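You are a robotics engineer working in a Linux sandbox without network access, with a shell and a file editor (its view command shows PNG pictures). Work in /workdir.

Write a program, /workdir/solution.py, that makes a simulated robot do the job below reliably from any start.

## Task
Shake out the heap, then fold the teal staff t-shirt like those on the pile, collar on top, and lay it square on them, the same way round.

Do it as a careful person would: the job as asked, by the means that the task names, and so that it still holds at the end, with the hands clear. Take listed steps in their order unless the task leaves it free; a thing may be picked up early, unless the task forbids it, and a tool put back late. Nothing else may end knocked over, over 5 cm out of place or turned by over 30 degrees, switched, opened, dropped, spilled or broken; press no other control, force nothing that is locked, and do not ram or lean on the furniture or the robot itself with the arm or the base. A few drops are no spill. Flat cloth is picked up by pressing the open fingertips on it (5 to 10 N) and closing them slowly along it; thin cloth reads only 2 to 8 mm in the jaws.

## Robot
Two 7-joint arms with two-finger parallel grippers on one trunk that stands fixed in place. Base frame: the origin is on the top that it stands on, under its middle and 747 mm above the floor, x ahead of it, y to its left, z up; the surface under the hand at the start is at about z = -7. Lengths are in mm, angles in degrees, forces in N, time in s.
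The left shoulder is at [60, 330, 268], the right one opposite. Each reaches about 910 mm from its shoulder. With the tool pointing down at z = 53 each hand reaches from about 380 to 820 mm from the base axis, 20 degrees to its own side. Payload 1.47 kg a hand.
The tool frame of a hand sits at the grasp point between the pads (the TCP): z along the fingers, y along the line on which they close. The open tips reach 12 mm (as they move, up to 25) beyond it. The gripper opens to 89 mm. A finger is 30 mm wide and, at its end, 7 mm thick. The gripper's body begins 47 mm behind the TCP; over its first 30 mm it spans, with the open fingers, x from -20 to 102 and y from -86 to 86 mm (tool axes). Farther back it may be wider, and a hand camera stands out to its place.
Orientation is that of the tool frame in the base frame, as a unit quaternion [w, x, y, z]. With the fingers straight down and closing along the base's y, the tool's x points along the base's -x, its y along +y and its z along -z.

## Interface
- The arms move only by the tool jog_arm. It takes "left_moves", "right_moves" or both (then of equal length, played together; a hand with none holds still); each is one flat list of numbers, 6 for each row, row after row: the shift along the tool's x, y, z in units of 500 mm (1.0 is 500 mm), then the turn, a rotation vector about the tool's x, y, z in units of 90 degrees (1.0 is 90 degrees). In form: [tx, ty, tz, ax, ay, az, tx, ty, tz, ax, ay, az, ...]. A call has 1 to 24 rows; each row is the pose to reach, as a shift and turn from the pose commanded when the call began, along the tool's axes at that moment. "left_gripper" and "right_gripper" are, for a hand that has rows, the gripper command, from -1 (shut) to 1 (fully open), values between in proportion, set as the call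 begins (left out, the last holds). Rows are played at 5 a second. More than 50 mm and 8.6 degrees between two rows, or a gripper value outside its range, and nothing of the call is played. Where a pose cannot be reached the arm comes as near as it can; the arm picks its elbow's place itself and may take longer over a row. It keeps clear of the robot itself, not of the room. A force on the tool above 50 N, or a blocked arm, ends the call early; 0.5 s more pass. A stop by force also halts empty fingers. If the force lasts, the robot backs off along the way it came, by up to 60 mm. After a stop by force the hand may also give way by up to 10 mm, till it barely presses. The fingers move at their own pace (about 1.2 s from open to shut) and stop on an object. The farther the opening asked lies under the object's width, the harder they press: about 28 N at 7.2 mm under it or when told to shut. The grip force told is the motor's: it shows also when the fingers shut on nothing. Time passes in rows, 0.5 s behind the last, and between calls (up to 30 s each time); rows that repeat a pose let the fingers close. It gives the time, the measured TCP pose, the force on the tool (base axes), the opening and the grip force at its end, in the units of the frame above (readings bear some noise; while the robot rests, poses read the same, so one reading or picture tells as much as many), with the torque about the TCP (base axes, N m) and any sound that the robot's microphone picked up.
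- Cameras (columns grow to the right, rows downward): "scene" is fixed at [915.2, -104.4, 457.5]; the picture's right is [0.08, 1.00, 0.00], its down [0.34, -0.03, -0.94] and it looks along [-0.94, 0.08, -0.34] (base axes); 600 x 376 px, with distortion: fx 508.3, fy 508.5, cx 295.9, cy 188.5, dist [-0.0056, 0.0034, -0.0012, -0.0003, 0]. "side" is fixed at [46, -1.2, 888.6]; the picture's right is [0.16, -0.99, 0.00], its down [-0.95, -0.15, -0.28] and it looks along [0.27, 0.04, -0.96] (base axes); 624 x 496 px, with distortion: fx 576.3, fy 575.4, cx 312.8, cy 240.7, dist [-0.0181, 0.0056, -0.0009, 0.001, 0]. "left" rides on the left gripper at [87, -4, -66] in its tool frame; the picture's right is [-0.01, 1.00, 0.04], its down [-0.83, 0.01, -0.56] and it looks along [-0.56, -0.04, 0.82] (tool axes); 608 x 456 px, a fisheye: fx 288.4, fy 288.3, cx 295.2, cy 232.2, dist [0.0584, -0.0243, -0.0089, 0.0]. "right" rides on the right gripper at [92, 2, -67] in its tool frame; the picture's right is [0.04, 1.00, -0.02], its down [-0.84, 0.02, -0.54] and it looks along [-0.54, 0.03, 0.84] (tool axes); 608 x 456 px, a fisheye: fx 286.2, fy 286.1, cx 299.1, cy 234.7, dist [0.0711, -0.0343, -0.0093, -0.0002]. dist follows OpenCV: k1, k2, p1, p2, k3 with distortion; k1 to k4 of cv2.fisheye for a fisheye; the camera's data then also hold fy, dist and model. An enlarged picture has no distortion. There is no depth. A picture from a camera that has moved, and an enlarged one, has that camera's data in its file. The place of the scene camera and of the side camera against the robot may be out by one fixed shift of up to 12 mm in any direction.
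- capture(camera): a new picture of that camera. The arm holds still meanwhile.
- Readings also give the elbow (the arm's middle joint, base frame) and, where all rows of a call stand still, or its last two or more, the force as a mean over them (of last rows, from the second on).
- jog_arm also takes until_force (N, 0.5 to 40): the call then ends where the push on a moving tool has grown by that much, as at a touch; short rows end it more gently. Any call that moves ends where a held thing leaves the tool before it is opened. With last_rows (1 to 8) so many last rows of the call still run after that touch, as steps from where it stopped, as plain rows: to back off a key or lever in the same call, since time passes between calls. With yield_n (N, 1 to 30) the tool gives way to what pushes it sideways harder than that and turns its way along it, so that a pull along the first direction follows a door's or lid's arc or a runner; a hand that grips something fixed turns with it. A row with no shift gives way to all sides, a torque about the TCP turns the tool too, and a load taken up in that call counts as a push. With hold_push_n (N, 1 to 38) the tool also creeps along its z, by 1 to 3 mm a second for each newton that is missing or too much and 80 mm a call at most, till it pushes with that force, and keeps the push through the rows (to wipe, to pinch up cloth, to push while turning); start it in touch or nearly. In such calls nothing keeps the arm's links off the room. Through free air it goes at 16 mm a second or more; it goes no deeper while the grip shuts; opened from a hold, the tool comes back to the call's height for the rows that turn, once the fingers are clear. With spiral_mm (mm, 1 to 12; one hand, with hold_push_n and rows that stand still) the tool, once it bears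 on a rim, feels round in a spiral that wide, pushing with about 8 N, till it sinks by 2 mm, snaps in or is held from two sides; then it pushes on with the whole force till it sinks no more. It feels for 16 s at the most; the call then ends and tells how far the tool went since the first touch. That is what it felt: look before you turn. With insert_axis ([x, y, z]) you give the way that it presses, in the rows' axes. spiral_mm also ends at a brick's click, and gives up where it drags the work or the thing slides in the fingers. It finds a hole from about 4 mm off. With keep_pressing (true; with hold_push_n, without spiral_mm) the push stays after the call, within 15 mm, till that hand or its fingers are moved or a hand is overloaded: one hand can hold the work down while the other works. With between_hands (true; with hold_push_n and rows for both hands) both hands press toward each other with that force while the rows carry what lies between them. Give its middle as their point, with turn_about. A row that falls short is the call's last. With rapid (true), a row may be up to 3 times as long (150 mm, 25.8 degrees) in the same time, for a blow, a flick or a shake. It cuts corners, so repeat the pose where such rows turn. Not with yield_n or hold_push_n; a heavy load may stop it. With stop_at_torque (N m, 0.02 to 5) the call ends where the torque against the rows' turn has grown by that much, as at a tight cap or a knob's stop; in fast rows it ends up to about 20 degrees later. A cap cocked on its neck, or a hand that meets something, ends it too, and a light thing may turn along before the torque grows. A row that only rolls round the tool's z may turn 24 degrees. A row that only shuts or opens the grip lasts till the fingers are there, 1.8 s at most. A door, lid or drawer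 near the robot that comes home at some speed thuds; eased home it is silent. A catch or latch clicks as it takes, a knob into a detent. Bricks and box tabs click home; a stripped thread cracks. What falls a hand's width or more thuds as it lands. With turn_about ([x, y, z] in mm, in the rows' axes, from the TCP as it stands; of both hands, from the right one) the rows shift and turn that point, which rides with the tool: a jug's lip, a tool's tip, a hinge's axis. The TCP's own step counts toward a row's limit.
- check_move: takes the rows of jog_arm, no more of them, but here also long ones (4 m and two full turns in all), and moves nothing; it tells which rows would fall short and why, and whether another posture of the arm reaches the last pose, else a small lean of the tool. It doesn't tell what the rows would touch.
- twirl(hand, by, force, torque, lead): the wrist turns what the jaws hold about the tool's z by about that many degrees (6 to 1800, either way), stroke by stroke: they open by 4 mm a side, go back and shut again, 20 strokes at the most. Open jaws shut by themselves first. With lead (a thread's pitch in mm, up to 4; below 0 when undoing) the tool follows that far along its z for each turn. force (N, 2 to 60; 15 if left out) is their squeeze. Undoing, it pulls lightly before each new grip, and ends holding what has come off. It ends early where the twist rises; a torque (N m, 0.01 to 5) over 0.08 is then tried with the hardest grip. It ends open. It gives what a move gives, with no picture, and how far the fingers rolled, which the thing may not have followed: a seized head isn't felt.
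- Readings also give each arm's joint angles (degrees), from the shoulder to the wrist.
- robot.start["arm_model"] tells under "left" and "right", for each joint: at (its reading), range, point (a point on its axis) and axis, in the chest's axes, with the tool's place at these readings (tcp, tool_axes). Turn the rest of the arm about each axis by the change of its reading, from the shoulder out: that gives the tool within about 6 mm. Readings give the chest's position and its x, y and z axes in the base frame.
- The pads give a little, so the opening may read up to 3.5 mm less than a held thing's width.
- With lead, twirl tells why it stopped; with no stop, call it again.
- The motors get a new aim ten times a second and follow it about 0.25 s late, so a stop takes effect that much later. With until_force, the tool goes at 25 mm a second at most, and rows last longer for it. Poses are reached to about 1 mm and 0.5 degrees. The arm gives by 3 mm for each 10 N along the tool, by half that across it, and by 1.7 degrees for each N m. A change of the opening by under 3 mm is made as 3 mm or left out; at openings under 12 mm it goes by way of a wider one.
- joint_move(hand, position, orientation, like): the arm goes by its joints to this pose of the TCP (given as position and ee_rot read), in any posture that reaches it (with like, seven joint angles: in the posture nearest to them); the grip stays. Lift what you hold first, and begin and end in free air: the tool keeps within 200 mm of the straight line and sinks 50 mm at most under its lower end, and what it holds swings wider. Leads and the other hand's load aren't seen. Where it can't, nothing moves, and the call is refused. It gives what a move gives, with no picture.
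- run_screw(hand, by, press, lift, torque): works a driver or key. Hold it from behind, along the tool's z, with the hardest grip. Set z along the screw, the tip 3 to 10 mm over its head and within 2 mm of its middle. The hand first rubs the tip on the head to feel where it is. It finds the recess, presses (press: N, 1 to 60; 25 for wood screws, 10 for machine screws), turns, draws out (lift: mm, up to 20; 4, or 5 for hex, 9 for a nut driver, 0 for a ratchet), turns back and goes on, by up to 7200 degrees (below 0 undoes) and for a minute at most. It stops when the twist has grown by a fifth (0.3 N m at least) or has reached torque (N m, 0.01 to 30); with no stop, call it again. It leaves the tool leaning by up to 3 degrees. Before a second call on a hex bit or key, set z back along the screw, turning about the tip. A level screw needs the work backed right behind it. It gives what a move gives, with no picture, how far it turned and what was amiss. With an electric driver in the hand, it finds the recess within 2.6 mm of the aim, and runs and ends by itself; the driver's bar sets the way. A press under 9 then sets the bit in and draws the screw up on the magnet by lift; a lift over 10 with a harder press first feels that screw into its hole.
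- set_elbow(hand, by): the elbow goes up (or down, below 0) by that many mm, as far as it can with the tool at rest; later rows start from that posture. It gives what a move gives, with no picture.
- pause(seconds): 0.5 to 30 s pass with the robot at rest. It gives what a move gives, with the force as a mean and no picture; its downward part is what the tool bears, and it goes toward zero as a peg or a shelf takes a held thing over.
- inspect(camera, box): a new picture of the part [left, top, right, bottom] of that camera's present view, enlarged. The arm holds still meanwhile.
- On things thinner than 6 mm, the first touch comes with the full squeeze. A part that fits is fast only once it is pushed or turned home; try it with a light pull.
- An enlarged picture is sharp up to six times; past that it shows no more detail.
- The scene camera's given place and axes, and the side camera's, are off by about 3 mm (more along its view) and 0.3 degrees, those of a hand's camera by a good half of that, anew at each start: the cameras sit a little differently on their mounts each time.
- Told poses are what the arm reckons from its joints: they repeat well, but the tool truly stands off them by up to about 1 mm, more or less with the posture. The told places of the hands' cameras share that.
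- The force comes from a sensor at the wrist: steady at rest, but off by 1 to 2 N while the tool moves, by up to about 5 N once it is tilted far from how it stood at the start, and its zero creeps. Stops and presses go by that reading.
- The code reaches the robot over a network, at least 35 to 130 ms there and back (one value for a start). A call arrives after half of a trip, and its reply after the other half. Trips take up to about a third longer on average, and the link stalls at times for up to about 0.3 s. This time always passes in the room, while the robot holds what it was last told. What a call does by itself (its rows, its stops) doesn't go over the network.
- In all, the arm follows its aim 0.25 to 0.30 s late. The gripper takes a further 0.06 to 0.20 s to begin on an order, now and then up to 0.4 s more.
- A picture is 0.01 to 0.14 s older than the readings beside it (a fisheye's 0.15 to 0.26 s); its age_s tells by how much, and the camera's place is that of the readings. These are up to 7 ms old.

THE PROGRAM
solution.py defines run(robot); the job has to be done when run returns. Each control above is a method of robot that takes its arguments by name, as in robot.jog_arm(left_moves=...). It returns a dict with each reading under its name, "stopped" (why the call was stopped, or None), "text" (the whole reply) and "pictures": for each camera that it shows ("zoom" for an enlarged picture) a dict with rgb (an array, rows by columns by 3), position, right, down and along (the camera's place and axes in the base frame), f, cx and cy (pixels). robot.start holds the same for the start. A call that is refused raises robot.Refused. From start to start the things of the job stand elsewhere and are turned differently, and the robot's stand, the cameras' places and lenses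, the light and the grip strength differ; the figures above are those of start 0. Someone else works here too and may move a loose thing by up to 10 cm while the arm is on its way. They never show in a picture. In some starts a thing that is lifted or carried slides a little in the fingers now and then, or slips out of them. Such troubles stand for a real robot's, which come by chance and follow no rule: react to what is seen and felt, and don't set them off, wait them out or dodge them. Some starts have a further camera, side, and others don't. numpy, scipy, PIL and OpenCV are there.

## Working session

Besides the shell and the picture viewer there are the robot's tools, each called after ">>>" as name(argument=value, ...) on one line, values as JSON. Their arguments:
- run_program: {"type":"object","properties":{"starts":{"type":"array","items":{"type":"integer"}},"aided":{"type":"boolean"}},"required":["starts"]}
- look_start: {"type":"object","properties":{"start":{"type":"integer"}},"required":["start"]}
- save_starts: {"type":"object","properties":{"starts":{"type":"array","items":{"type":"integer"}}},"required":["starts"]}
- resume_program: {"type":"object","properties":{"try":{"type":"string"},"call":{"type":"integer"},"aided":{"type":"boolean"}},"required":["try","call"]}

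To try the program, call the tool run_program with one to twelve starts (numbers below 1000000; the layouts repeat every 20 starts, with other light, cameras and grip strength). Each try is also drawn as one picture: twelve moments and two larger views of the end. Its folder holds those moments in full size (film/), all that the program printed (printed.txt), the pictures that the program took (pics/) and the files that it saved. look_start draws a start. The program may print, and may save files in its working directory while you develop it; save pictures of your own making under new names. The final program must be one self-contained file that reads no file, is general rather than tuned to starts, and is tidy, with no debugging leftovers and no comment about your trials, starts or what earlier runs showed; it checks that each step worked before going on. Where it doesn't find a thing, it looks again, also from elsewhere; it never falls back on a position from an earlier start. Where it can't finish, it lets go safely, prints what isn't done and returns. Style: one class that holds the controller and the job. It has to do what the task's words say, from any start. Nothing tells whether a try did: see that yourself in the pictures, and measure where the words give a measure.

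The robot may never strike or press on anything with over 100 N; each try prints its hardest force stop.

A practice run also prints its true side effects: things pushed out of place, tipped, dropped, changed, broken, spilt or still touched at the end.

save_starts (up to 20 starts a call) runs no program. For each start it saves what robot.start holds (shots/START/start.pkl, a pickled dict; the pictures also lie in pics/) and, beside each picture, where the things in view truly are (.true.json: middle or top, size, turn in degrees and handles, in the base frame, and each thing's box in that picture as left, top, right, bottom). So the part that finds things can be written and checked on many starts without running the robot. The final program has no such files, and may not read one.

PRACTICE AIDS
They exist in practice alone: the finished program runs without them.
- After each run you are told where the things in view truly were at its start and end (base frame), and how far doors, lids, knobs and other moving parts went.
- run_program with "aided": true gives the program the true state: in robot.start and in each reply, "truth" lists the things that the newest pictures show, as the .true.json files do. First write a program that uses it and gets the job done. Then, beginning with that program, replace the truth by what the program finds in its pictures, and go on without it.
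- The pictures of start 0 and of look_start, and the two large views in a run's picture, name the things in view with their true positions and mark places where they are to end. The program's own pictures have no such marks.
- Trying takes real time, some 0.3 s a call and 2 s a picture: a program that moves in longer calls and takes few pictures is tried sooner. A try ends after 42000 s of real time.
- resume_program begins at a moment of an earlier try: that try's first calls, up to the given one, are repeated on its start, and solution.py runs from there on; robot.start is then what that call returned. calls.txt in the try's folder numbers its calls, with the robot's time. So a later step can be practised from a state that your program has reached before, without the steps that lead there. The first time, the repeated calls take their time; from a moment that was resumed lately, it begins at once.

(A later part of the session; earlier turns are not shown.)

View /workdir/v/all_side.jpg

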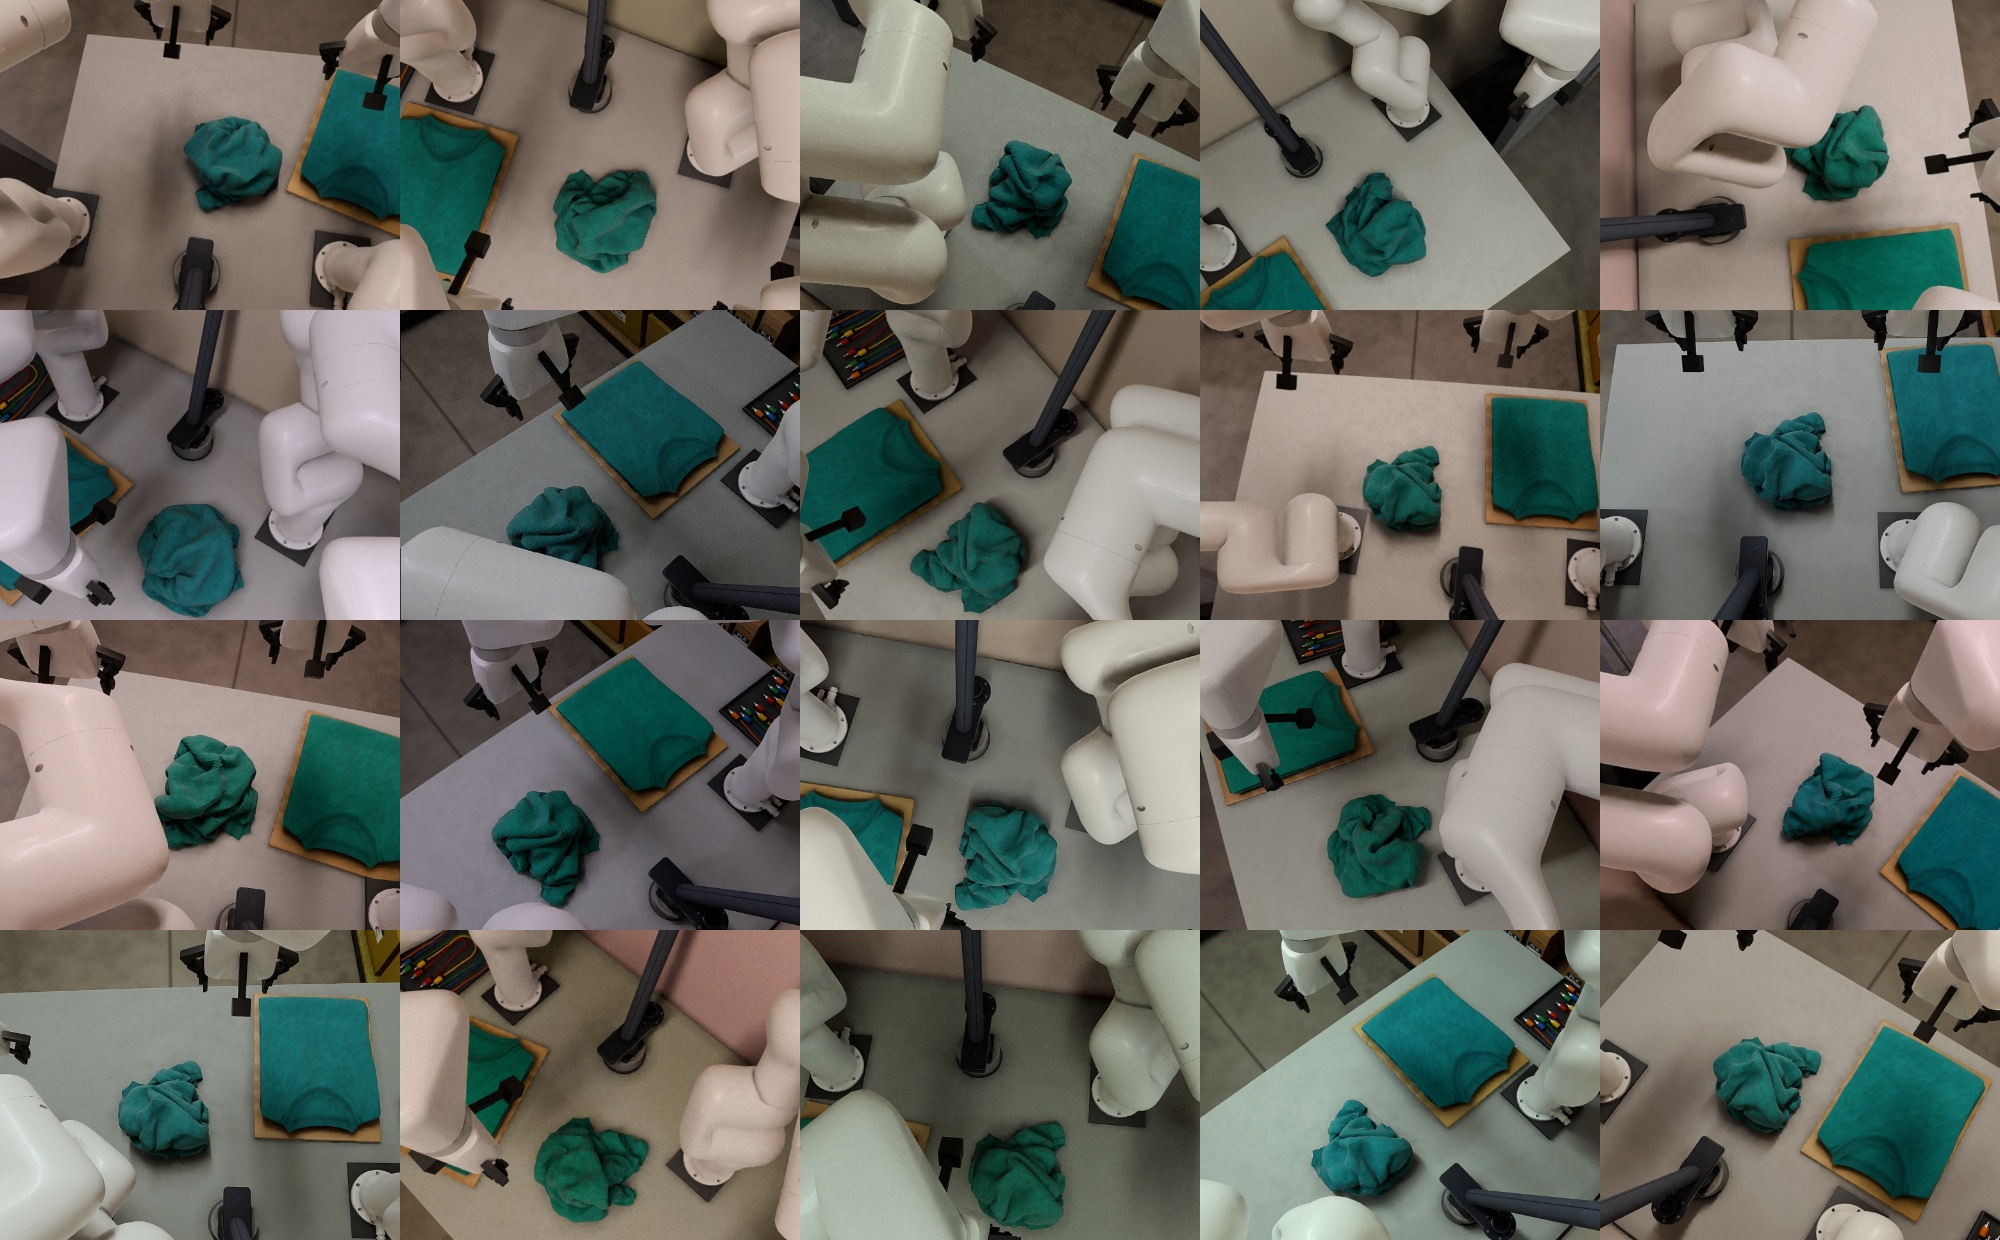

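View /workdir/v/all_scene.jpg

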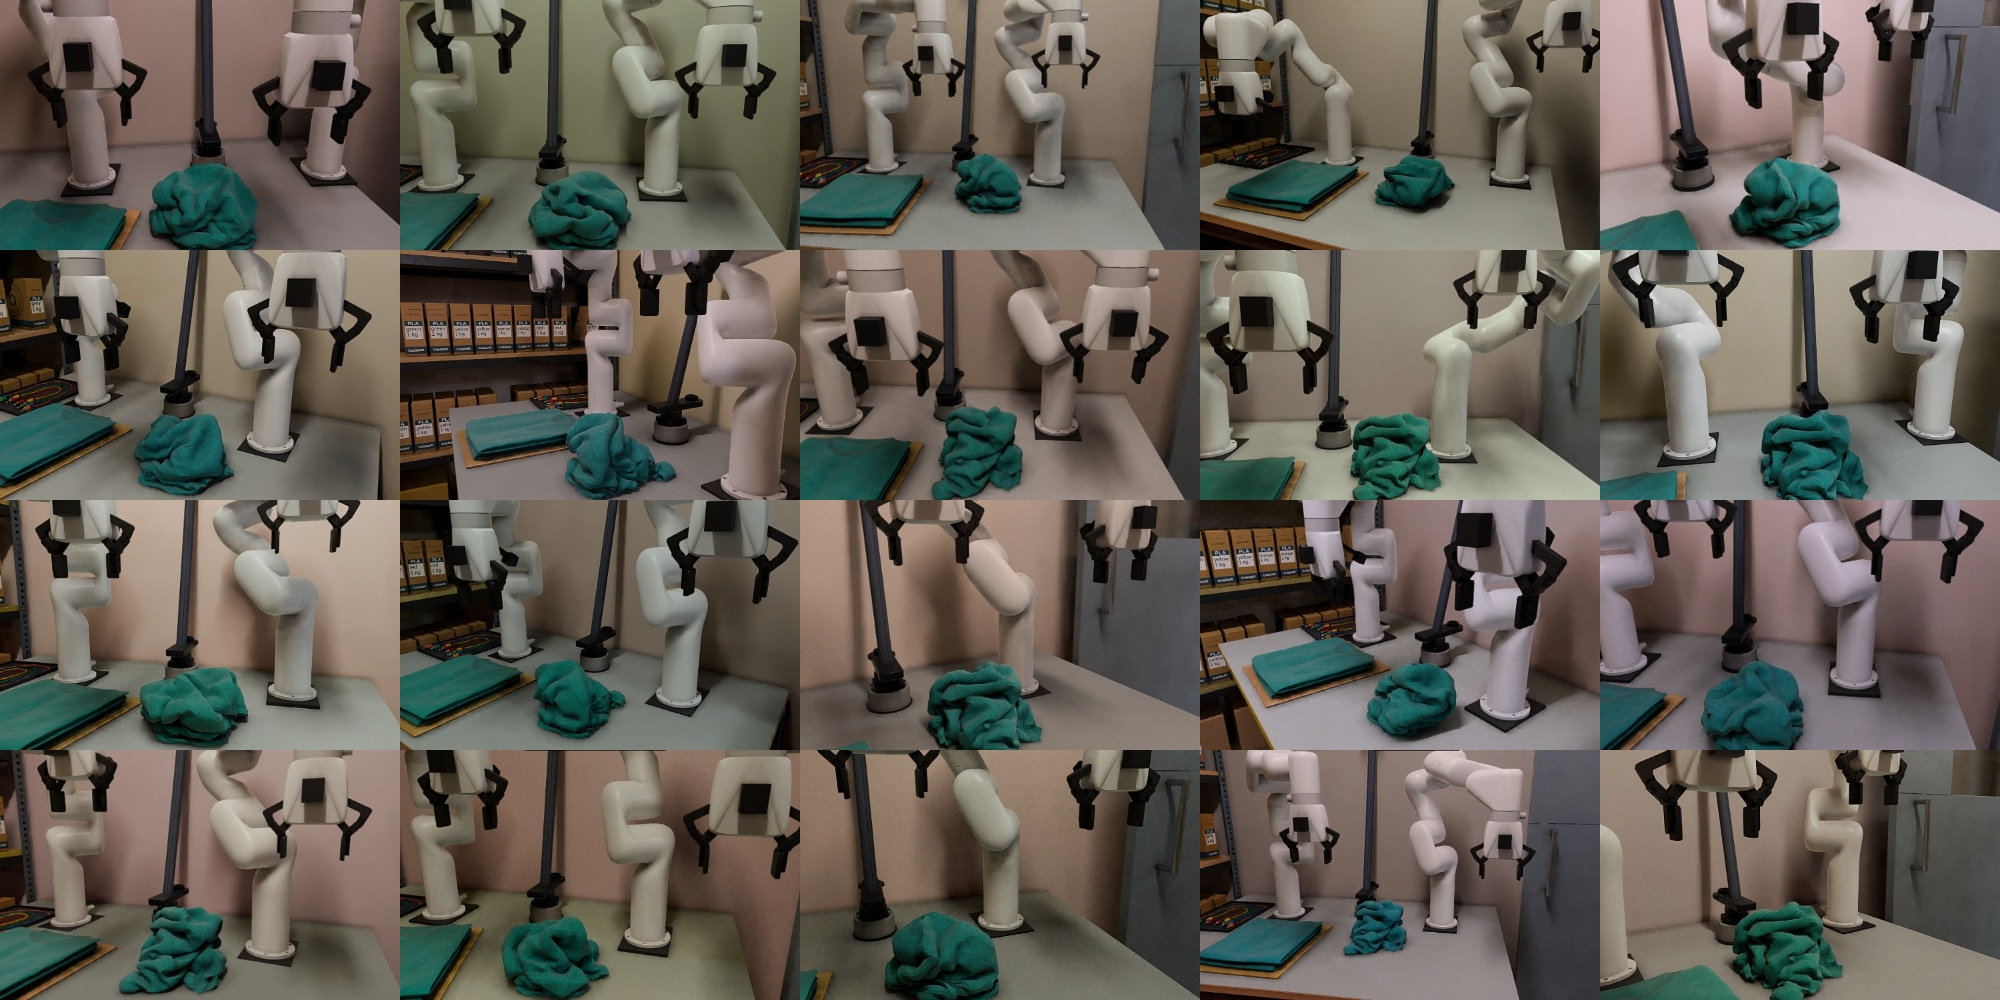

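```bash
cd /workdir; mkdir -p dev; cat > dev/cam.py <<'EOF'
import numpy as np, cv2, json
def load(path):
    p=json.load(open(path[:-4]+'.json')); p['rgb']=cv2.imread(path)[...,::-1].copy(); return p
def project(p,P):
    P=np.asarray(P,float); d=P-np.asarray(p['position'])
    x,y,z=d@np.asarray(p['right']),d@np.asarray(p['down']),d@np.asarray(p['along'])
    k=p.get('dist'); m=p.get('model')
    if m=='fisheye':
        r=np.hypot(x,y)+1e-9; t=np.arctan2(r,z); t2=t*t
        td=t*(1+t2*(k[0]+t2*(k[1]+t2*(k[2]+t2*k[3])))); td=np.where(t>1.2,9,td)
        u,v=x/r*td,y/r*td
    else:
        z=np.maximum(z,1e-3); u,v=x/z,y/z
        if k is not None and len(k)==5:
            r2=np.minimum(u*u+v*v,2); s=1+r2*(k[0]+r2*(k[1]+r2*k[4]))
            u,v=u*s+2*k[2]*u*v+k[3]*(r2+2*u*u),v*s+k[2]*(r2+2*v*v)+2*k[3]*u*v
    return np.stack([p['f']*u+p['cx'],p.get('fy',p['f'])*v+p['cy']],-1)
def ortho(p,z,x0=-200,x1=800,y0=-900,y1=800,s=2.0):
    X,Y=np.meshgrid(np.arange(x1,x0,-s),np.arange(y1,y0,-s),indexing='ij')
    uv=project(p,np.stack([X,Y,np.full_like(X,z)],-1)).astype(np.float32)
    return cv2.remap(p['rgb'],uv[...,0],uv[...,1],cv2.INTER_LINEAR)
def grid(im,x1=800,y1=800,s=2.0,step=100):
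    im=im.copy()
    for x in range(-1000,1100,step):
        r=int((x1-x)/s)
        if 0<=r<im.shape[0]: im[r,::3]=(255,255,0); cv2.putText(im,str(x),(0,r),0,.35,(255,255,255))
        c=int((y1-x)/s)
        if 0<=c<im.shape[1]: im[::3,c]=(255,255,0); cv2.putText(im,str(x),(c,10),0,.35,(255,255,255))
    return im
EOF
python3 -c "
import sys; sys.path.insert(0,'dev')
from cam import *
ims=[]
for i in range(20):
    a=ortho(load(f'shots/{i}/pics/000_left.png'),-4,s=4.3); b=ortho(load(f'shots/{i}/pics/000_right.png'),-4,s=4.3); c=ortho(load(f'shots/{i}/pics/000_side.png'),-4,s=4.3);d=ortho(load(f'shots/{i}/pics/000_scene.png'),-4,s=4.3)
    o=d
    for q in (c,b,a):
        m=q.max(-1)>25
        if q is a: m[:,190:]=0
        o[m]=q[m]
    ims.append(grid(o,s=4.3,step=200))
cv2.imwrite('v/a.jpg',np.vstack([np.hstack(ims[r*5:r*5+5]) for r in range(4)])[...,::-1])
"
```

```text
(no output)
```

View /workdir/v/a.jpg

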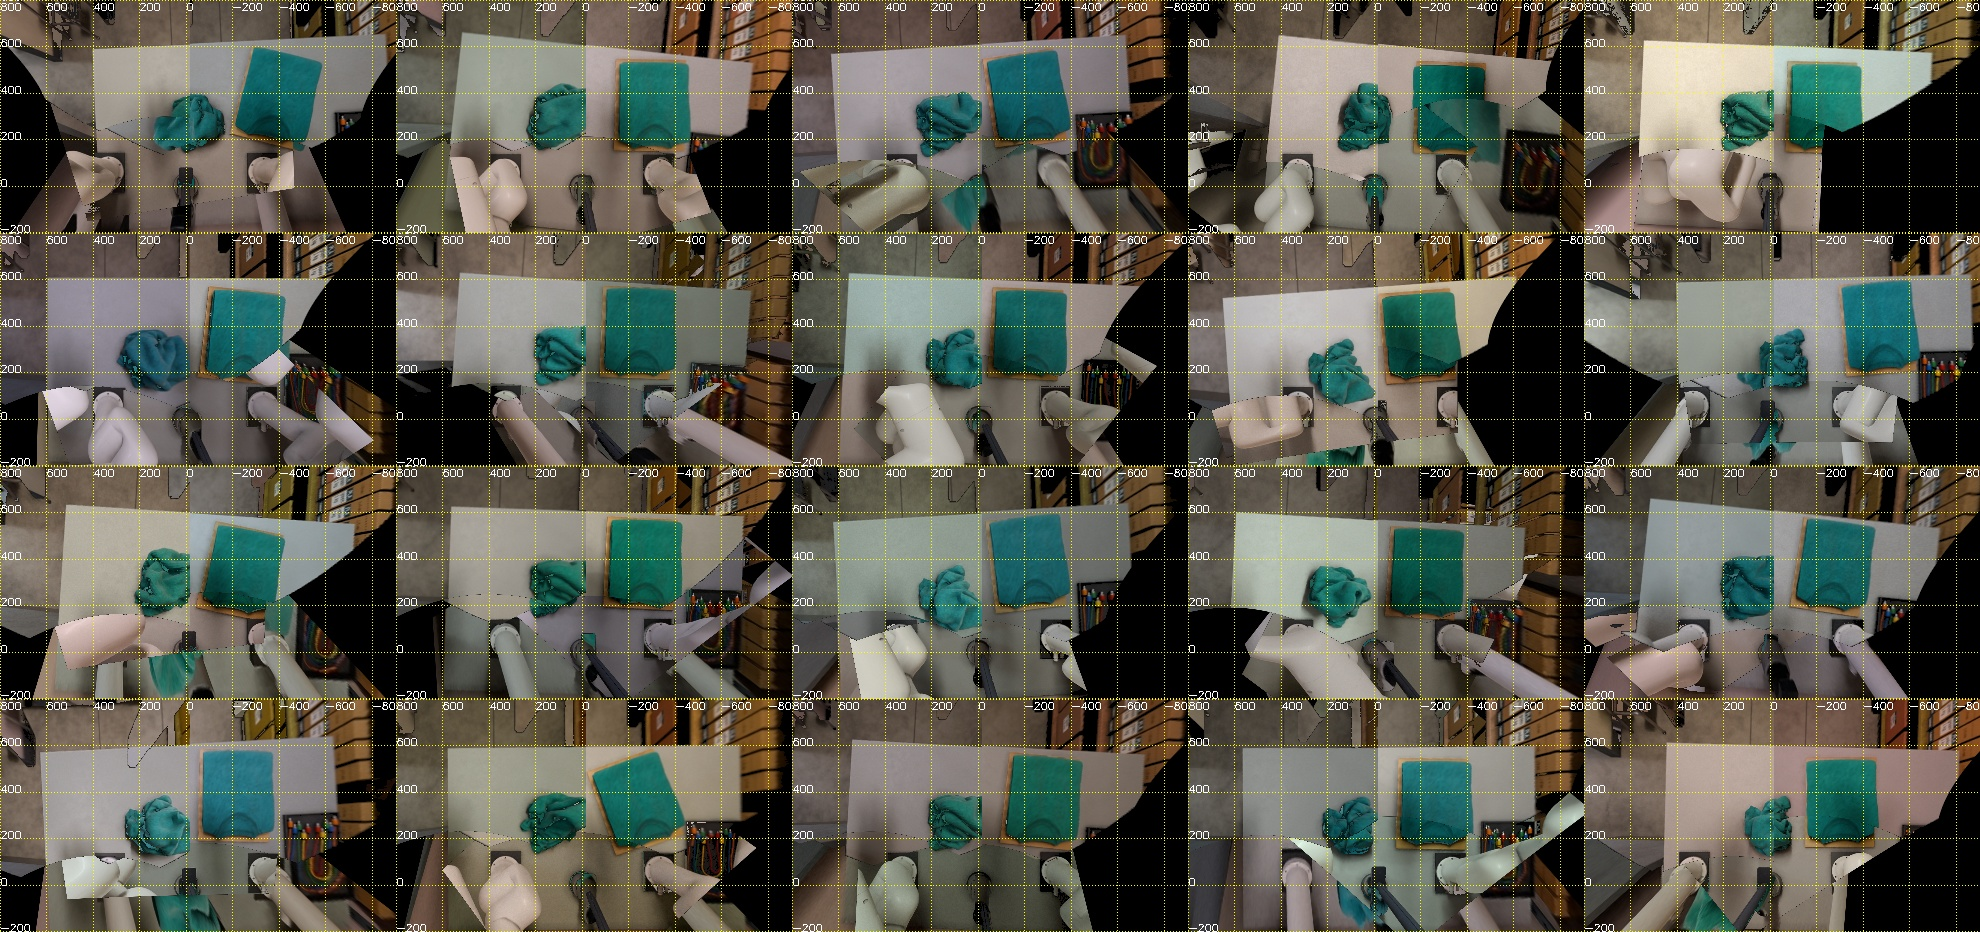

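```bash
cd /workdir; cat > dev/kin.py <<'EOF'
import numpy as np, pickle
from scipy.spatial.transform import Rotation as Rot
M=pickle.load(open('/workdir/shots/0/start.pkl','rb'))['arm_model']
def fk(h,q):
    m=M[h]; R=np.eye(3); t=np.array([0,0,268.]); pts=[];ax=[]
    for i in range(7):
        p=np.array(m['point'][i]);a=np.array(m['axis'][i]);a=a/np.linalg.norm(a)
        pts.append(R@p+t);ax.append(R@a)
        r=Rot.from_rotvec(a*np.radians(q[i]-m['at'][i])).as_matrix()
        t=t+R@(p-r@p);R=R@r
    return R@np.array(m['tcp'])+t,R@np.array(m['tool_axes']).T,np.array(pts),np.array(ax)
def ik(h,P,R,q=None,n=150):
    q=np.array(M[h]['at'] if q is None else q,float); rg=np.array(M[h]['range'])
    for _ in range(n):
        p,r,pts,ax=fk(h,q)
        e=np.r_[(np.array(P)-p)/300,Rot.from_matrix(R@r.T).as_rotvec()]
        if np.linalg.norm(e)<1e-3: break
        J=np.vstack([np.cross(ax,p-pts).T/300,ax.T])
        d=J.T@np.linalg.solve(J@J.T+.003*np.eye(6),e); d*=min(1,.2/np.abs(d).max())
        q=np.clip(q+np.degrees(d),rg[:,0],rg[:,1])
    return q,np.linalg.norm(e)*300
def frame(z,x):
    z=np.array(z,float);z/=np.linalg.norm(z);x=np.array(x,float);x=x-z*(x@z);x/=np.linalg.norm(x)
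    return np.stack([x,np.cross(z,x),z],1)
EOF
cat > dev/base.py <<'EOF'
import time
import numpy as np
import cv2
from scipy.spatial.transform import Rotation as Rot

HANDS=('left','right')
def unit(v):
    v=np.asarray(v,float); return v/(np.linalg.norm(v)+1e-12)
def frame(z,x):
    z=unit(z);x=np.array(x,float);x=unit(x-z*(x@z))
    return np.stack([x,np.cross(z,x),z],1)
def aim(heading,pitch=0.0,roll=0.0):
    """fingers down, camera looking toward heading; pitch lifts the fingers toward heading"""
    return (Rot.from_euler('z',heading,degrees=True)*Rot.from_euler('y',180-pitch,degrees=True)*Rot.from_euler('z',roll,degrees=True)).as_matrix()
class Base:
    def __init__(s,robot):
        s.r=robot; s.last=robot.start; s.cmd={}; s.t0=time.time(); s.truth=None
        s.note(robot.start,True)
    def measured(s,h):
        w,x,y,z=s.last[h+'_ee_rot']
        return np.array(s.last[h+'_position'],float),Rot.from_quat([x,y,z,w]).as_matrix()
    def note(s,rep,sync=False):
        if rep.get('truth'): s.truth=rep['truth']
        if 'left_position' in rep:
            s.last=rep
            for h in HANDS:
                p,R=s.measured(h)
                if sync or rep.get('stopped') or np.linalg.norm(p-s.cmd[h][0])>6 or Rot.from_matrix(R@s.cmd[h][1].T).magnitude()>.04:
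                    if not sync: print('  resync',h,np.round(p-s.cmd[h][0],1),round(np.degrees(Rot.from_matrix(R@s.cmd[h][1].T).magnitude()),1),rep.get('stopped'))
                    s.cmd[h]=(p,R)
        return rep
    def play(s,paths,grip=None,**kw):
        n=max(len(v) for v in paths.values())
        for i in range(0,n,24):
            a={}
            for h,path in paths.items():
                path=(list(path)+[path[-1]]*n)[:n][i:i+24]
                p0,R0=s.cmd[h]; rows=[]
                for p,R in path:
                    rows+=list(R0.T@(p-p0)/500)+list(Rot.from_matrix(R0.T@R).as_rotvec()/(np.pi/2))
                a[h+'_moves']=[float(v) for v in rows]; s.cmd[h]=path[-1]
                if grip and h in grip and i==0: a[h+'_gripper']=float(np.clip(grip[h]/44.5-1,-1,1))
            rep=s.note(s.r.jog_arm(**a,**kw))
            if rep.get('stopped'): break
        return rep
    def move(s,left=None,right=None,step=40,turn=8,grip=None,hold=0,**kw):
        goals={h:(g if isinstance(g,list) else [g]) for h,g in zip(HANDS,(left,right)) if g is not None}
        paths={h:[] for h in goals}; cur={h:s.cmd[h] for h in goals}
        for k in range(max(len(g) for g in goals.values())):
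            seg={};n=1
            for h,g in goals.items():
                p,R=g[min(k,len(g)-1)]
                p=cur[h][0] if p is None else np.array(p,float); R=cur[h][1] if R is None else R
                w=Rot.from_matrix(cur[h][1].T@R).as_rotvec(); seg[h]=(p,R,w)
                n=max(n,int(np.ceil(np.linalg.norm(p-cur[h][0])/step)),int(np.ceil(np.degrees(np.linalg.norm(w))/turn)))
            for h,(p,R,w) in seg.items():
                paths[h]+=[(cur[h][0]+(p-cur[h][0])*i/n,cur[h][1]@Rot.from_rotvec(w*i/n).as_matrix()) for i in range(1,n+1)]
                cur[h]=(p,R)
        for h in paths: paths[h]+=[paths[h][-1]]*hold
        return s.play(paths,grip,**kw)
    def go(s,h,p=None,R=None,**kw): return s.move(**{h:(p,R)},**kw)
    def grip(s,**g): return s.play({h:[s.cmd[h]] for h in g},g)
    def pic(s,c):
        rep=s.note(s.r.capture(camera=c)); return rep['pictures'][c]
    def say(s,m=''):
        l=s.last
        print(f'[{time.time()-s.t0:.0f}s t={l["time"]}]',m,*[f"{h[0]}:{l[h+'_position']} F{l[h+'_wrist_force']} o{l[h+'_opening']} q{[round(v) for v in l[h+'_joint angles']]}" for h in HANDS])
    def shirt(s):
        t=s.truth
        if not t: return None
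        for th in (t['things'] if isinstance(t,dict) else t):
            if 'staff' in th['name']: return th
EOF
cat > dev/e1.py <<'EOF'
def run(robot):
    s=Base(robot); print(s.shirt())
    c=np.array(s.shirt()['centre'])
    s.move(left=((420,250,480),aim(0,-30)),right=((420,-280,480),aim(0,-30))); s.say('look')
    print(s.last['text'][-600:]); print(s.last.get('pictures',{}).keys())
    s.pic('left'); s.pic('right'); s.say()
    z=robot.inspect(camera='right',box=[180,100,480,400]); print(z['text']); print({k:(v.shape if k=='rgb' else v) for k,v in z['pictures']['zoom'].items()})
    s.go('left',(c[0],c[1],200),aim(0)); s.go('left',(c[0],c[1],75),step=20); s.say('down')
    s.grip(left=0); s.say('grip')
    s.go('left',(c[0]+50,c[1],350)); s.say('lift')
    s.move(left=((420,100,850),aim(-30,90)),right=((400,-330,400),aim(80,55))); s.say('high')
    s.note(robot.pause(seconds=2)); s.say()
    s.pic('right'); s.pic('scene'); print(s.shirt())
    s.move(left=((400,120,1000),aim(-30,120))); s.say('high')
    s.note(robot.pause(seconds=2)); s.say()
    s.pic('right'); s.pic('scene'); s.pic('left'); print(s.shirt())
EOF
cat dev/base.py dev/e1.py > solution.py
```

```text
(no output)
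```

>>> run_program(starts=[2], aided=true)

```text
start 2: the program ran to its end; ended at 24 s after 17 calls; force stops 0; side effects: staff tee is still touched; picture: runs/003_start2/film.png
truly, at the start (base frame, mm): teal staff t-shirt middle [282.0, 173.0, 43.0], its own corners (two of the hem, then the upper outer ends) [[268.0, 266.0, 3.0], [301.0, 164.0, 1.0], [152.0, 246.0, 11.0], [337.0, 246.0, 1.0]], the middle of its top edge [257.0, 62.0, 4.0], 12% lying open; folded teal t-shirt middle [368.0, -188.0, 36.0]; folded teal t-shirt middle [375.0, -193.0, 17.0]; shirt board middle [373.0, -191.0, 4.0], turned 99.0 degrees
truly, at the end (base frame, mm): teal staff t-shirt middle [462.0, 88.0, 912.0], its own corners (two of the hem, then the upper outer ends) [[494.0, 120.0, 821.0], [490.0, 98.0, 893.0], [463.0, 120.0, 745.0], [525.0, 119.0, 732.0]], the middle of its top edge [493.0, 17.0, 780.0], 9% lying open; folded teal t-shirt middle [368.0, -188.0, 36.0]; folded teal t-shirt middle [375.0, -193.0, 17.0]; shirt board middle [373.0, -191.0, 4.0], turned 99.0 degrees; orange plug middle [274.0, -431.0, 11.0], turned 94.0 degrees; blue plug middle [249.0, -450.0, 11.0], turned 94.0 degrees; green plug middle [263.0, -467.0, 11.0], turned 93.0 degrees
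249.7, 480.6] F[-0.2, 0.1, 0.1] o88.8 q[-131, -30, 105, 49, 26, 147, 168] r:[420.1, -280.1, 480.0] F[0.8, 0.2, -0.4] o88.8 q[16, 16, -16, 54, 7, 141, -176]
1.52 times; it has an f, cx and cy of its own
{'position': array([ 374. , -283.8,  586.4]), 'right': array([-0.0519,  0.9978, -0.0389]), 'down': array([0.9954, 0.0549, 0.0793]), 'along': array([ 0.0812, -0.0346, -0.9961]), 'f': 430.2, 'cx': 225.7, 'cy': 234.1, 'age_s': 0.197, 'rgb': (608, 608, 3)}
[16s t=7.5] down l:[281.9, 173.1, 75.4] F[0.0, 0.0, 1.4] o88.8 q[-30, -60, 73, 162, 65, 67, 168] r:[419.9, -279.9, 480.2] F[1.0, 0.1, -0.3] o88.8 q[16, 16, -16, 54, 7, 141, -176]
[67s t=10.8] grip l:[282.0, 173.5, 75.0] F[0.1, 0.2, 1.1] o10.3 q[-30, -60, 73, 162, 65, 66, 169] r:[419.9, -279.9, 480.2] F[1.0, 0.0, -0.4] o88.8 q[16, 16, -16, 54, 7, 141, -176]
[99s t=12.8] lift l:[331.3, 173.2, 350.1] F[0.2, -0.1, -1.4] o10.3 q[-54, -62, 44, 122, 40, 107, 164] r:[419.9, -279.8, 480.2] F[1.0, 0.1, -0.3] o88.8 q[16, 16, -16, 54, 7, 141, -176]
  resync left [ -6.9   5.7 -36. ] 7.0 None
  resync right [1.4 6.2 9. ] 11.8 None
[234s t=17.1] high l:[413.1, 105.7, 814.0] F[0.1, 0.5, -0.9] o9.7 q[-52, -49, 26, 90, 77, 63, 147] r:[401.4, -323.8, 409.0] F[-0.1, 1.9, 0.4] o88.8 q[-43, 118, 175, 117, -63, 129, -175]
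[275s t=19.7]  l:[413.1, 105.6, 814.0] F[-0.3, 0.6, -1.0] o9.7 q[-52, -49, 26, 90, 77, 63, 147] r:[401.4, -323.8, 409.0] F[0.1, 1.7, 0.4] o88.8 q[-43, 118, 175, 117, -63, 129, -175]
{'name': 'teal staff t-shirt', 'centre': [471.0, 78.0, 695.0], 'corners': [[492.0, 189.0, 614.0], [389.0, 113.0, 802.0], [474.0, -23.0, 521.0], [592.0, 36.0, 570.0]], 'top_z': 853.0, 'own_corners': [[493.0, 122.0, 605.0], [489.0, 89.0, 672.0], [457.0, 109.0, 523.0], [527.0, 117.0, 508.0]], 'lies_open': 0.08, 'neck': [504.0, 7.0, 556.0]}
[306s t=21.4] high l:[398.6, 118.8, 1001.1] F[0.1, 0.7, -1.5] o9.7 q[-63, -35, 39, 65, 101, 31, 134] r:[401.1, -324.0, 409.1] F[0.0, 1.8, 0.4] o88.8 q[-43, 118, 175, 117, -63, 129, -175]
[350s t=23.9]  l:[398.8, 118.5, 1000.4] F[-0.3, 0.8, -0.6] o9.7 q[-63, -35, 39, 66, 101, 31, 134] r:[401.1, -324.1, 409.0] F[0.0, 1.7, 0.4] o88.8 q[-43, 118, 175, 117, -63, 129, -175]
{'name': 'teal staff t-shirt', 'centre': [462.0, 88.0, 912.0], 'corners': [[501.0, 193.0, 829.0], [373.0, 124.0, 1014.0], [470.0, -12.0, 744.0], [585.0, 40.0, 801.0]], 'top_z': 1046.0, 'own_corners': [[494.0, 120.0, 821.0], [490.0, 98.0, 893.0], [463.0, 120.0, 745.0], [524.0, 119.0, 732.0]], 'lies_open': 0.09, 'neck': [493.0, 17.0, 780.0]}
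```

View /workdir/runs/003_start2/film.png

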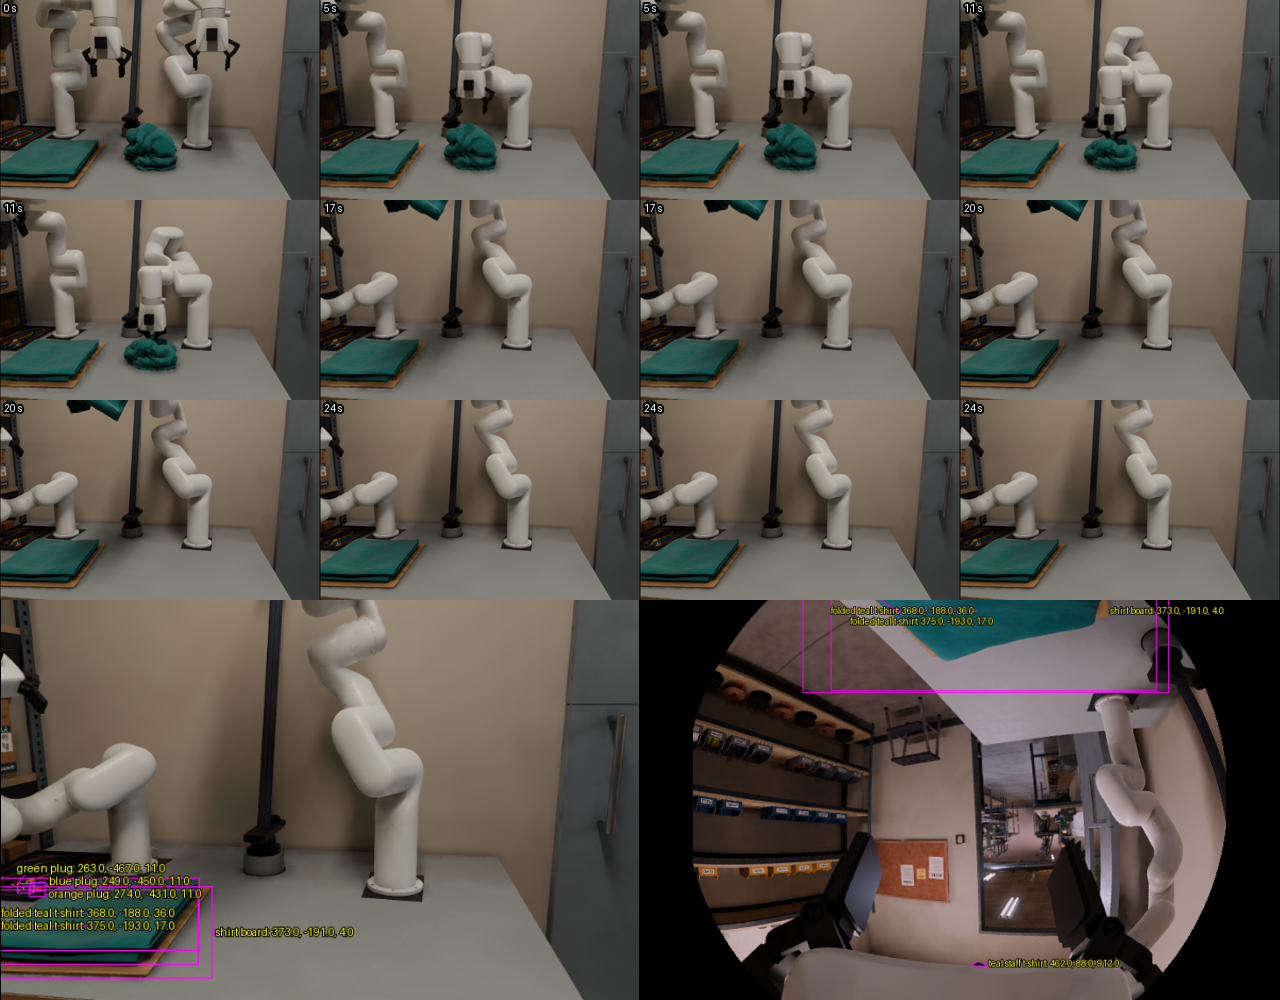

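```bash
cd /workdir; ls -R runs/003_start2; head -c 2200 runs/003_start2/printed.txt; cut -c1-200 runs/003_start2/calls.txt
```

```text
runs/003_start2:
calls.txt
film
film.png
pics
printed.txt
solution.py

runs/003_start2/film:
00_0s.png
01_5s.png
02_5s.png
03_11s.png
04_11s.png
05_17s.png
06_17s.png
07_20s.png
08_20s.png
09_24s.png
10_24s.png
11_24s.png

runs/003_start2/pics:
000_left.json
000_left.png
000_right.json
000_right.png
000_scene.json
000_scene.png
000_side.json
000_side.png
002_left.json
002_left.png
003_right.json
003_right.png
004_zoom.json
004_zoom.png
014_right.json
014_right.png
015_scene.json
015_scene.png
018_right.json
018_right.png
019_scene.json
019_scene.png
020_left.json
020_left.png
{'name': 'teal staff t-shirt', 'centre': [282.0, 173.0, 43.0], 'corners': [[347.0, 268.0, 2.0], [133.0, 230.0, 7.0], [217.0, 60.0, 10.0], [361.0, 115.0, 61.0]], 'top_z': 144.0, 'own_corners': [[268.0, 266.0, 3.0], [301.0, 164.0, 1.0], [152.0, 246.0, 11.0], [337.0, 246.0, 1.0]], 'lies_open': 0.12, 'neck': [257.0, 62.0, 4.0]}
[1s t=2.5] look l:[419.8, 249.7, 480.6] F[-0.2, 0.1, 0.1] o88.8 q[-131, -30, 105, 49, 26, 147, 168] r:[420.1, -280.1, 480.0] F[0.8, 0.2, -0.4] o88.8 q[16, 16, -16, 54, 7, 141, -176]
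0.2, 105.1, 49.2, 26.5, 147.4, 168.3]
left_elbow: [203.2, 243.1, 514.9]
right_position: [420.1, -280.1, 480.0]
right_ee_rot: [-0.259, 0.0, 0.966, 0.002]
right_wrist_force: [0.8, 0.2, -0.4]
right_ft_torque: [-0.02, 0.18, 0.0]
right_opening: 88.8
right_finger_force: 0.1
right_joint angles: [16.3, 15.6, -15.5, 53.8, 7.1, 140.9, -175.5]
right_elbow: [187.0, -308.1, 537.0]
left joints allow a turn about the tool's z of: [360.0, -20.0]
right joints allow a turn about the tool's z of: [360.0, 0.0]
chest position: [0.2, 0.1, 268.2]
chest axes: [[1.0, -0.0001, 0.0], [0.0001, 1.0, 0.0], [0.0, 0.0, 1.0]]
dict_keys([])
[3s t=2.5]  l:[419.8, 249.7, 480.6] F[-0.2, 0.1, 0.1] o88.8 q[-131, -30, 105, 49, 26, 147, 168] r:[420.1, -280.1, 480.0] F[0.8, 0.2, -0.4] o88.8 q[16, 16, -16, 54, 7, 141, -176]
1.52 times; it has an f, cx and cy of its own
{'position': array([ 374. , -283.8,  586.4]), 'right': array([-0.0519,  0.9978, -0.0389]), 'down': array([0.9954, 0.0549, 0.0793]), 'along': array([ 0.0812, -0.0346, -0.9961]), 'f': 430.2, 'cx': 225.7, 'cy': 234.1, 'age_s': 0.197, 'rgb': (608, 608, 3)}
[16s t=7.5] down l:[281.9, 173.1, 75.4] F[0.0, 0.0, 1.4] o88.8 q[-30, -60, 73, 162, 65, 67, 168] r:[419.9, -279.9, 480.2] F[1.0, 0.1, -0.3] o88.8 q[16, 16, -16, 54, 7, 141, -176]
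[67s t=10.8] grip l:[282.0, 173.5, 75.0] F[0.1, 0.2, 1.1] o10.3 q[-30, -60, 73, 162, 65, 66, 169] r:[419.9, -279.9, 480.2] F[1.0, 0.0, -0.4] o88.8 q[16, 16, -16, 54, 7, 141, -176]
[99s t=12.8] lift l:[331.3, 173.2, 350.1] F[0.2, -0.1, -1.4] o10.3 q[-54, -62, 44, 122, 40, 107, 164] r:[419.9, -279.8, 480.2] F[1.0, 0.1, -0.3] o88.8 q[16, 16, -16, 54, 7, 141, -176]
  resync left [ -6.9   5.7 -36. ] 7.0 None
  resync right1 2.5 s jog_arm
2 2.6 s capture
3 2.7 s capture
4 2.7 s inspect
5 5.1 s jog_arm
6 7.5 s jog_arm
7 10.8 s jog_arm
8 12.8 s jog_arm
9 17.1 s jog_arm
10 19.7 s pause
11 19.7 s capture
12 19.8 s capture
13 21.4 s jog_arm
14 23.9 s pause
15 24.0 s capture
16 24.0 s capture
17 24.1 s capture
```

View /workdir/v/a.jpg

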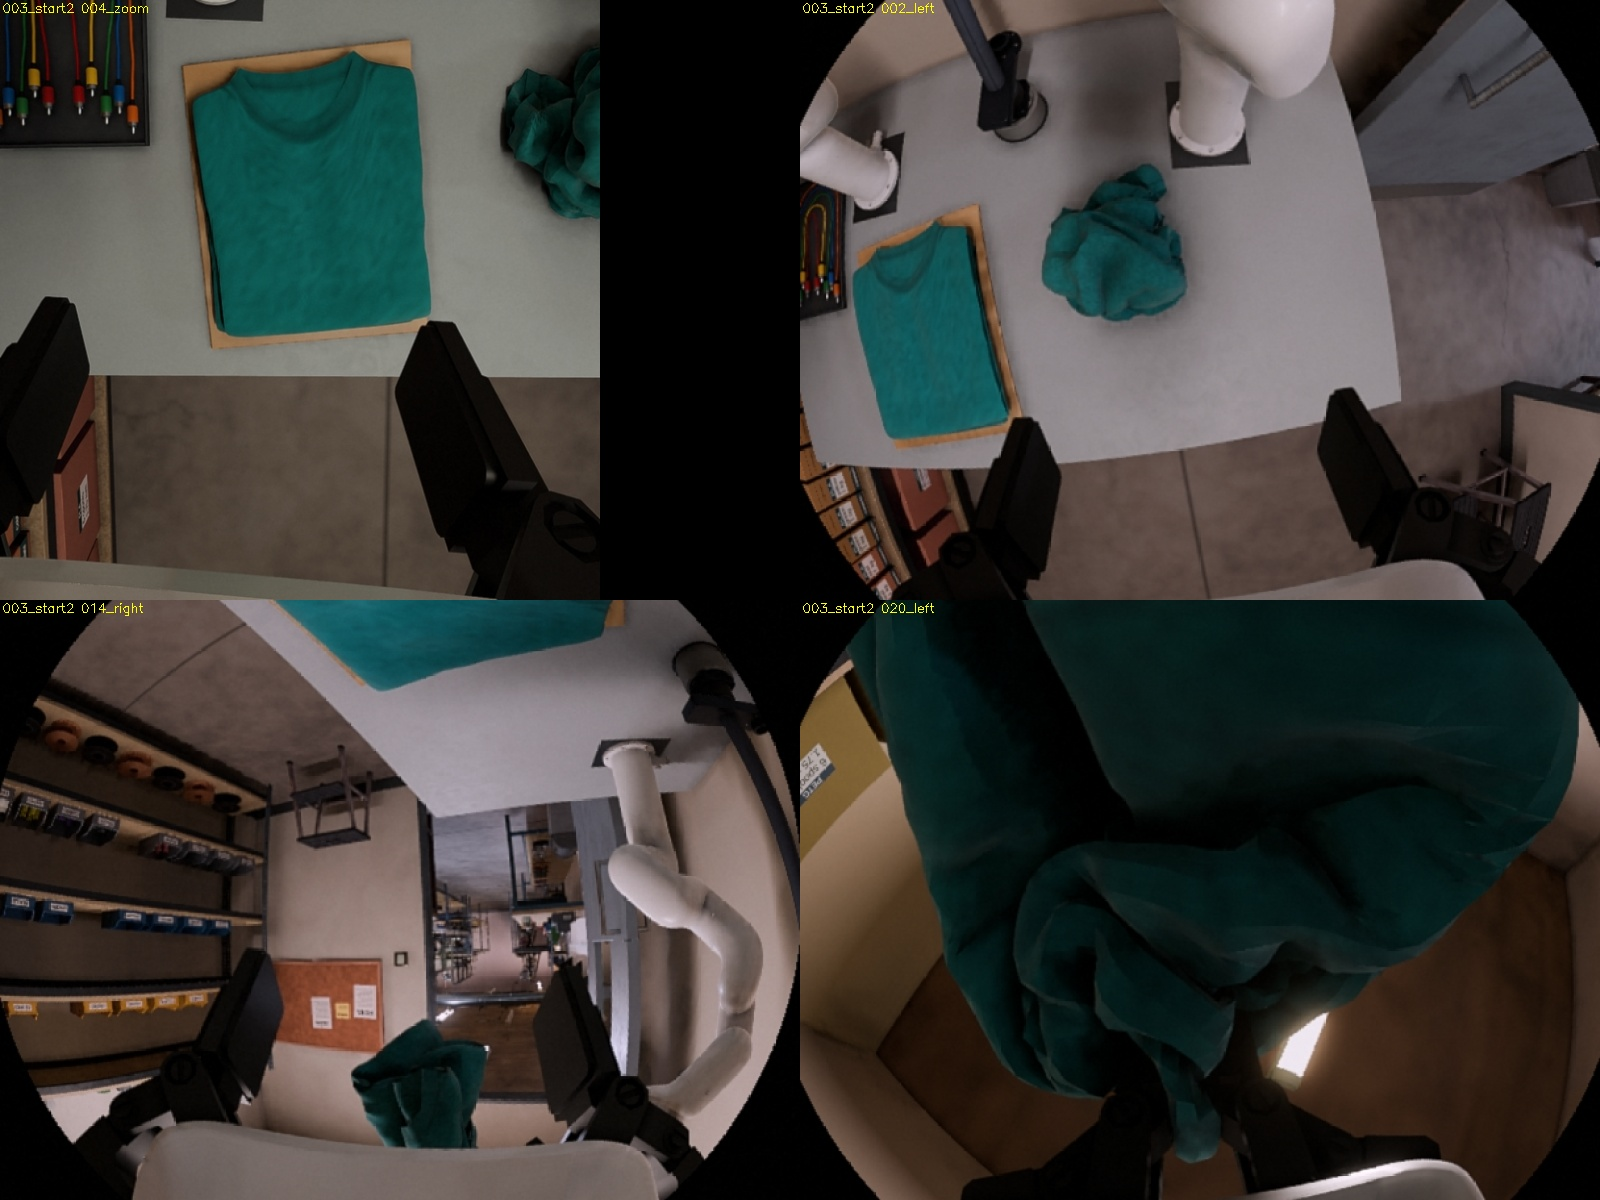

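```bash
cd /workdir
python3 - <<'EOF'
import sys; sys.path.insert(0,'dev')
from kin import *
np.set_printoptions(precision=1,suppress=True,linewidth=150)
for h in ('left','right'):
    p,R,pts,ax=fk(h,np.zeros(7)); print(p,R.round(2),pts,ax.round(2),sep='\n')
EOF
```

```text
[ -40.9  330.  1150.4]
[[-1.  0.  0.]
 [-0. -1.  0.]
 [ 0.  0.  1.]]
[[  60.   330.   268. ]
 [  60.   330.   268. ]
 [  60.   330.   561.1]
 [ 112.5  330.   561. ]
 [  35.   330.   903.5]
 [  35.   330.   903.5]
 [ -40.9  330.  1000.6]]
[[ 0.  0. -1.]
 [ 0.  1.  0.]
 [-0.  0. -1.]
 [-0.  1. -0.]
 [-0.  0. -1.]
 [-0.  1. -0.]
 [-0. -0. -1.]]
[ -41.1 -329.9 1150.3]
[[-1. -0. -0.]
 [ 0. -1.  0.]
 [-0.  0.  1.]]
[[  60.  -330.   268. ]
 [  60.  -330.   268. ]
 [  60.  -330.   561. ]
 [ 112.4 -330.   561. ]
 [  34.9 -330.   903.5]
 [  34.9 -330.   903.5]
 [ -41.1 -329.9 1000.5]]
[[ 0.  0.  1.]
 [-0.  1.  0.]
 [ 0. -0.  1.]
 [ 0.  1.  0.]
 [-0. -0.  1.]
 [-0.  1. -0.]
 [-0.  0.  1.]]
```

```bash
cd /workdir; python3 - <<'EOF'
s=open('dev/base.py').read()
a=s.index('def aim'); b=s.index('class Base')
s=s[:a]+'''SH={'left':np.array([60.,330,268]),'right':np.array([60.,-330,268])}
def aim(az,lean=0.0,roll=0.0):
    """fingers down leaning toward az; roll 0 = camera on the az side, positive roll = ccw seen from above"""
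    return (Rot.from_euler('ZYZ',[az,-lean,roll],degrees=True)).as_matrix()@np.diag([1.,-1,-1])
def azim(h,p): return np.degrees(np.arctan2(p[1]-SH[h][1],p[0]-SH[h][0]))
'''+s[b:]+'''    def jm(s,h,p,R):
        x,y,z,w=Rot.from_matrix(R).as_quat(); a=azim(h,np.array(p)-R[:,2]*247)
        return s.note(s.r.joint_move(hand=h,position=[float(v) for v in p],orientation=[w,x,y,z],like=[float(-a if h=='left' else a),-10,0,100,0,50,0]),True)
    def pinch(s,h,p,R,width=50,force=6):
        s.go(h,(p[0],p[1],p[2]+45),R,grip={h:width})
        s.go(h,(p[0],p[1],p[2]+5),step=5,until_force=3); s.say('touch')
        s.play({h:[s.cmd[h]]*6},{h:0},hold_push_n=force); s.say('pinched'); print(s.last['text'][:s.last['text'].find('time:')])
'''
open('dev/base.py','w').write(s)
EOF
cat > dev/e2.py <<'EOF'
def run(robot):
    s=Base(robot); print(time.ctime())
    T=s.shirt(); c=np.array(T['centre']); t=np.array(T['own_corners'][2]); zt=T['own_corners'][3][2]-1
    s.jm('left',(480,250,450),aim(0,34)); s.jm('right',(480,-300,450),aim(0,34)); s.say('home')
    s.pic('left')
    d=unit((c-t)[:2]); p=np.r_[t[:2]+d*20,zt]; a=(np.degrees(np.arctan2(d[1],d[0]))+90)%180-90
    s.go('left',(p[0],p[1],200),aim(a))
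    s.pinch('left',p,aim(a))
    top=np.array([380,c[1]+60,940]); az=azim('left',top)
    s.move(left=[((c[0]+30,c[1]+30,300),None),(top,aim(az,90))],right=((450,c[1]-500,450),aim(56,90,-90)),step=48); s.say('high')
    s.pic('right'); s.pic('scene'); print(s.shirt())
    s.go('right',(720,c[1]-250,300),aim(100,90,-90),step=48); s.say()
    s.pic('right'); s.pic('scene');s.pic('left'); print(s.shirt()); print(time.ctime())
EOF
cat dev/base.py dev/e2.py > solution.py
```

```text
(no output)
```

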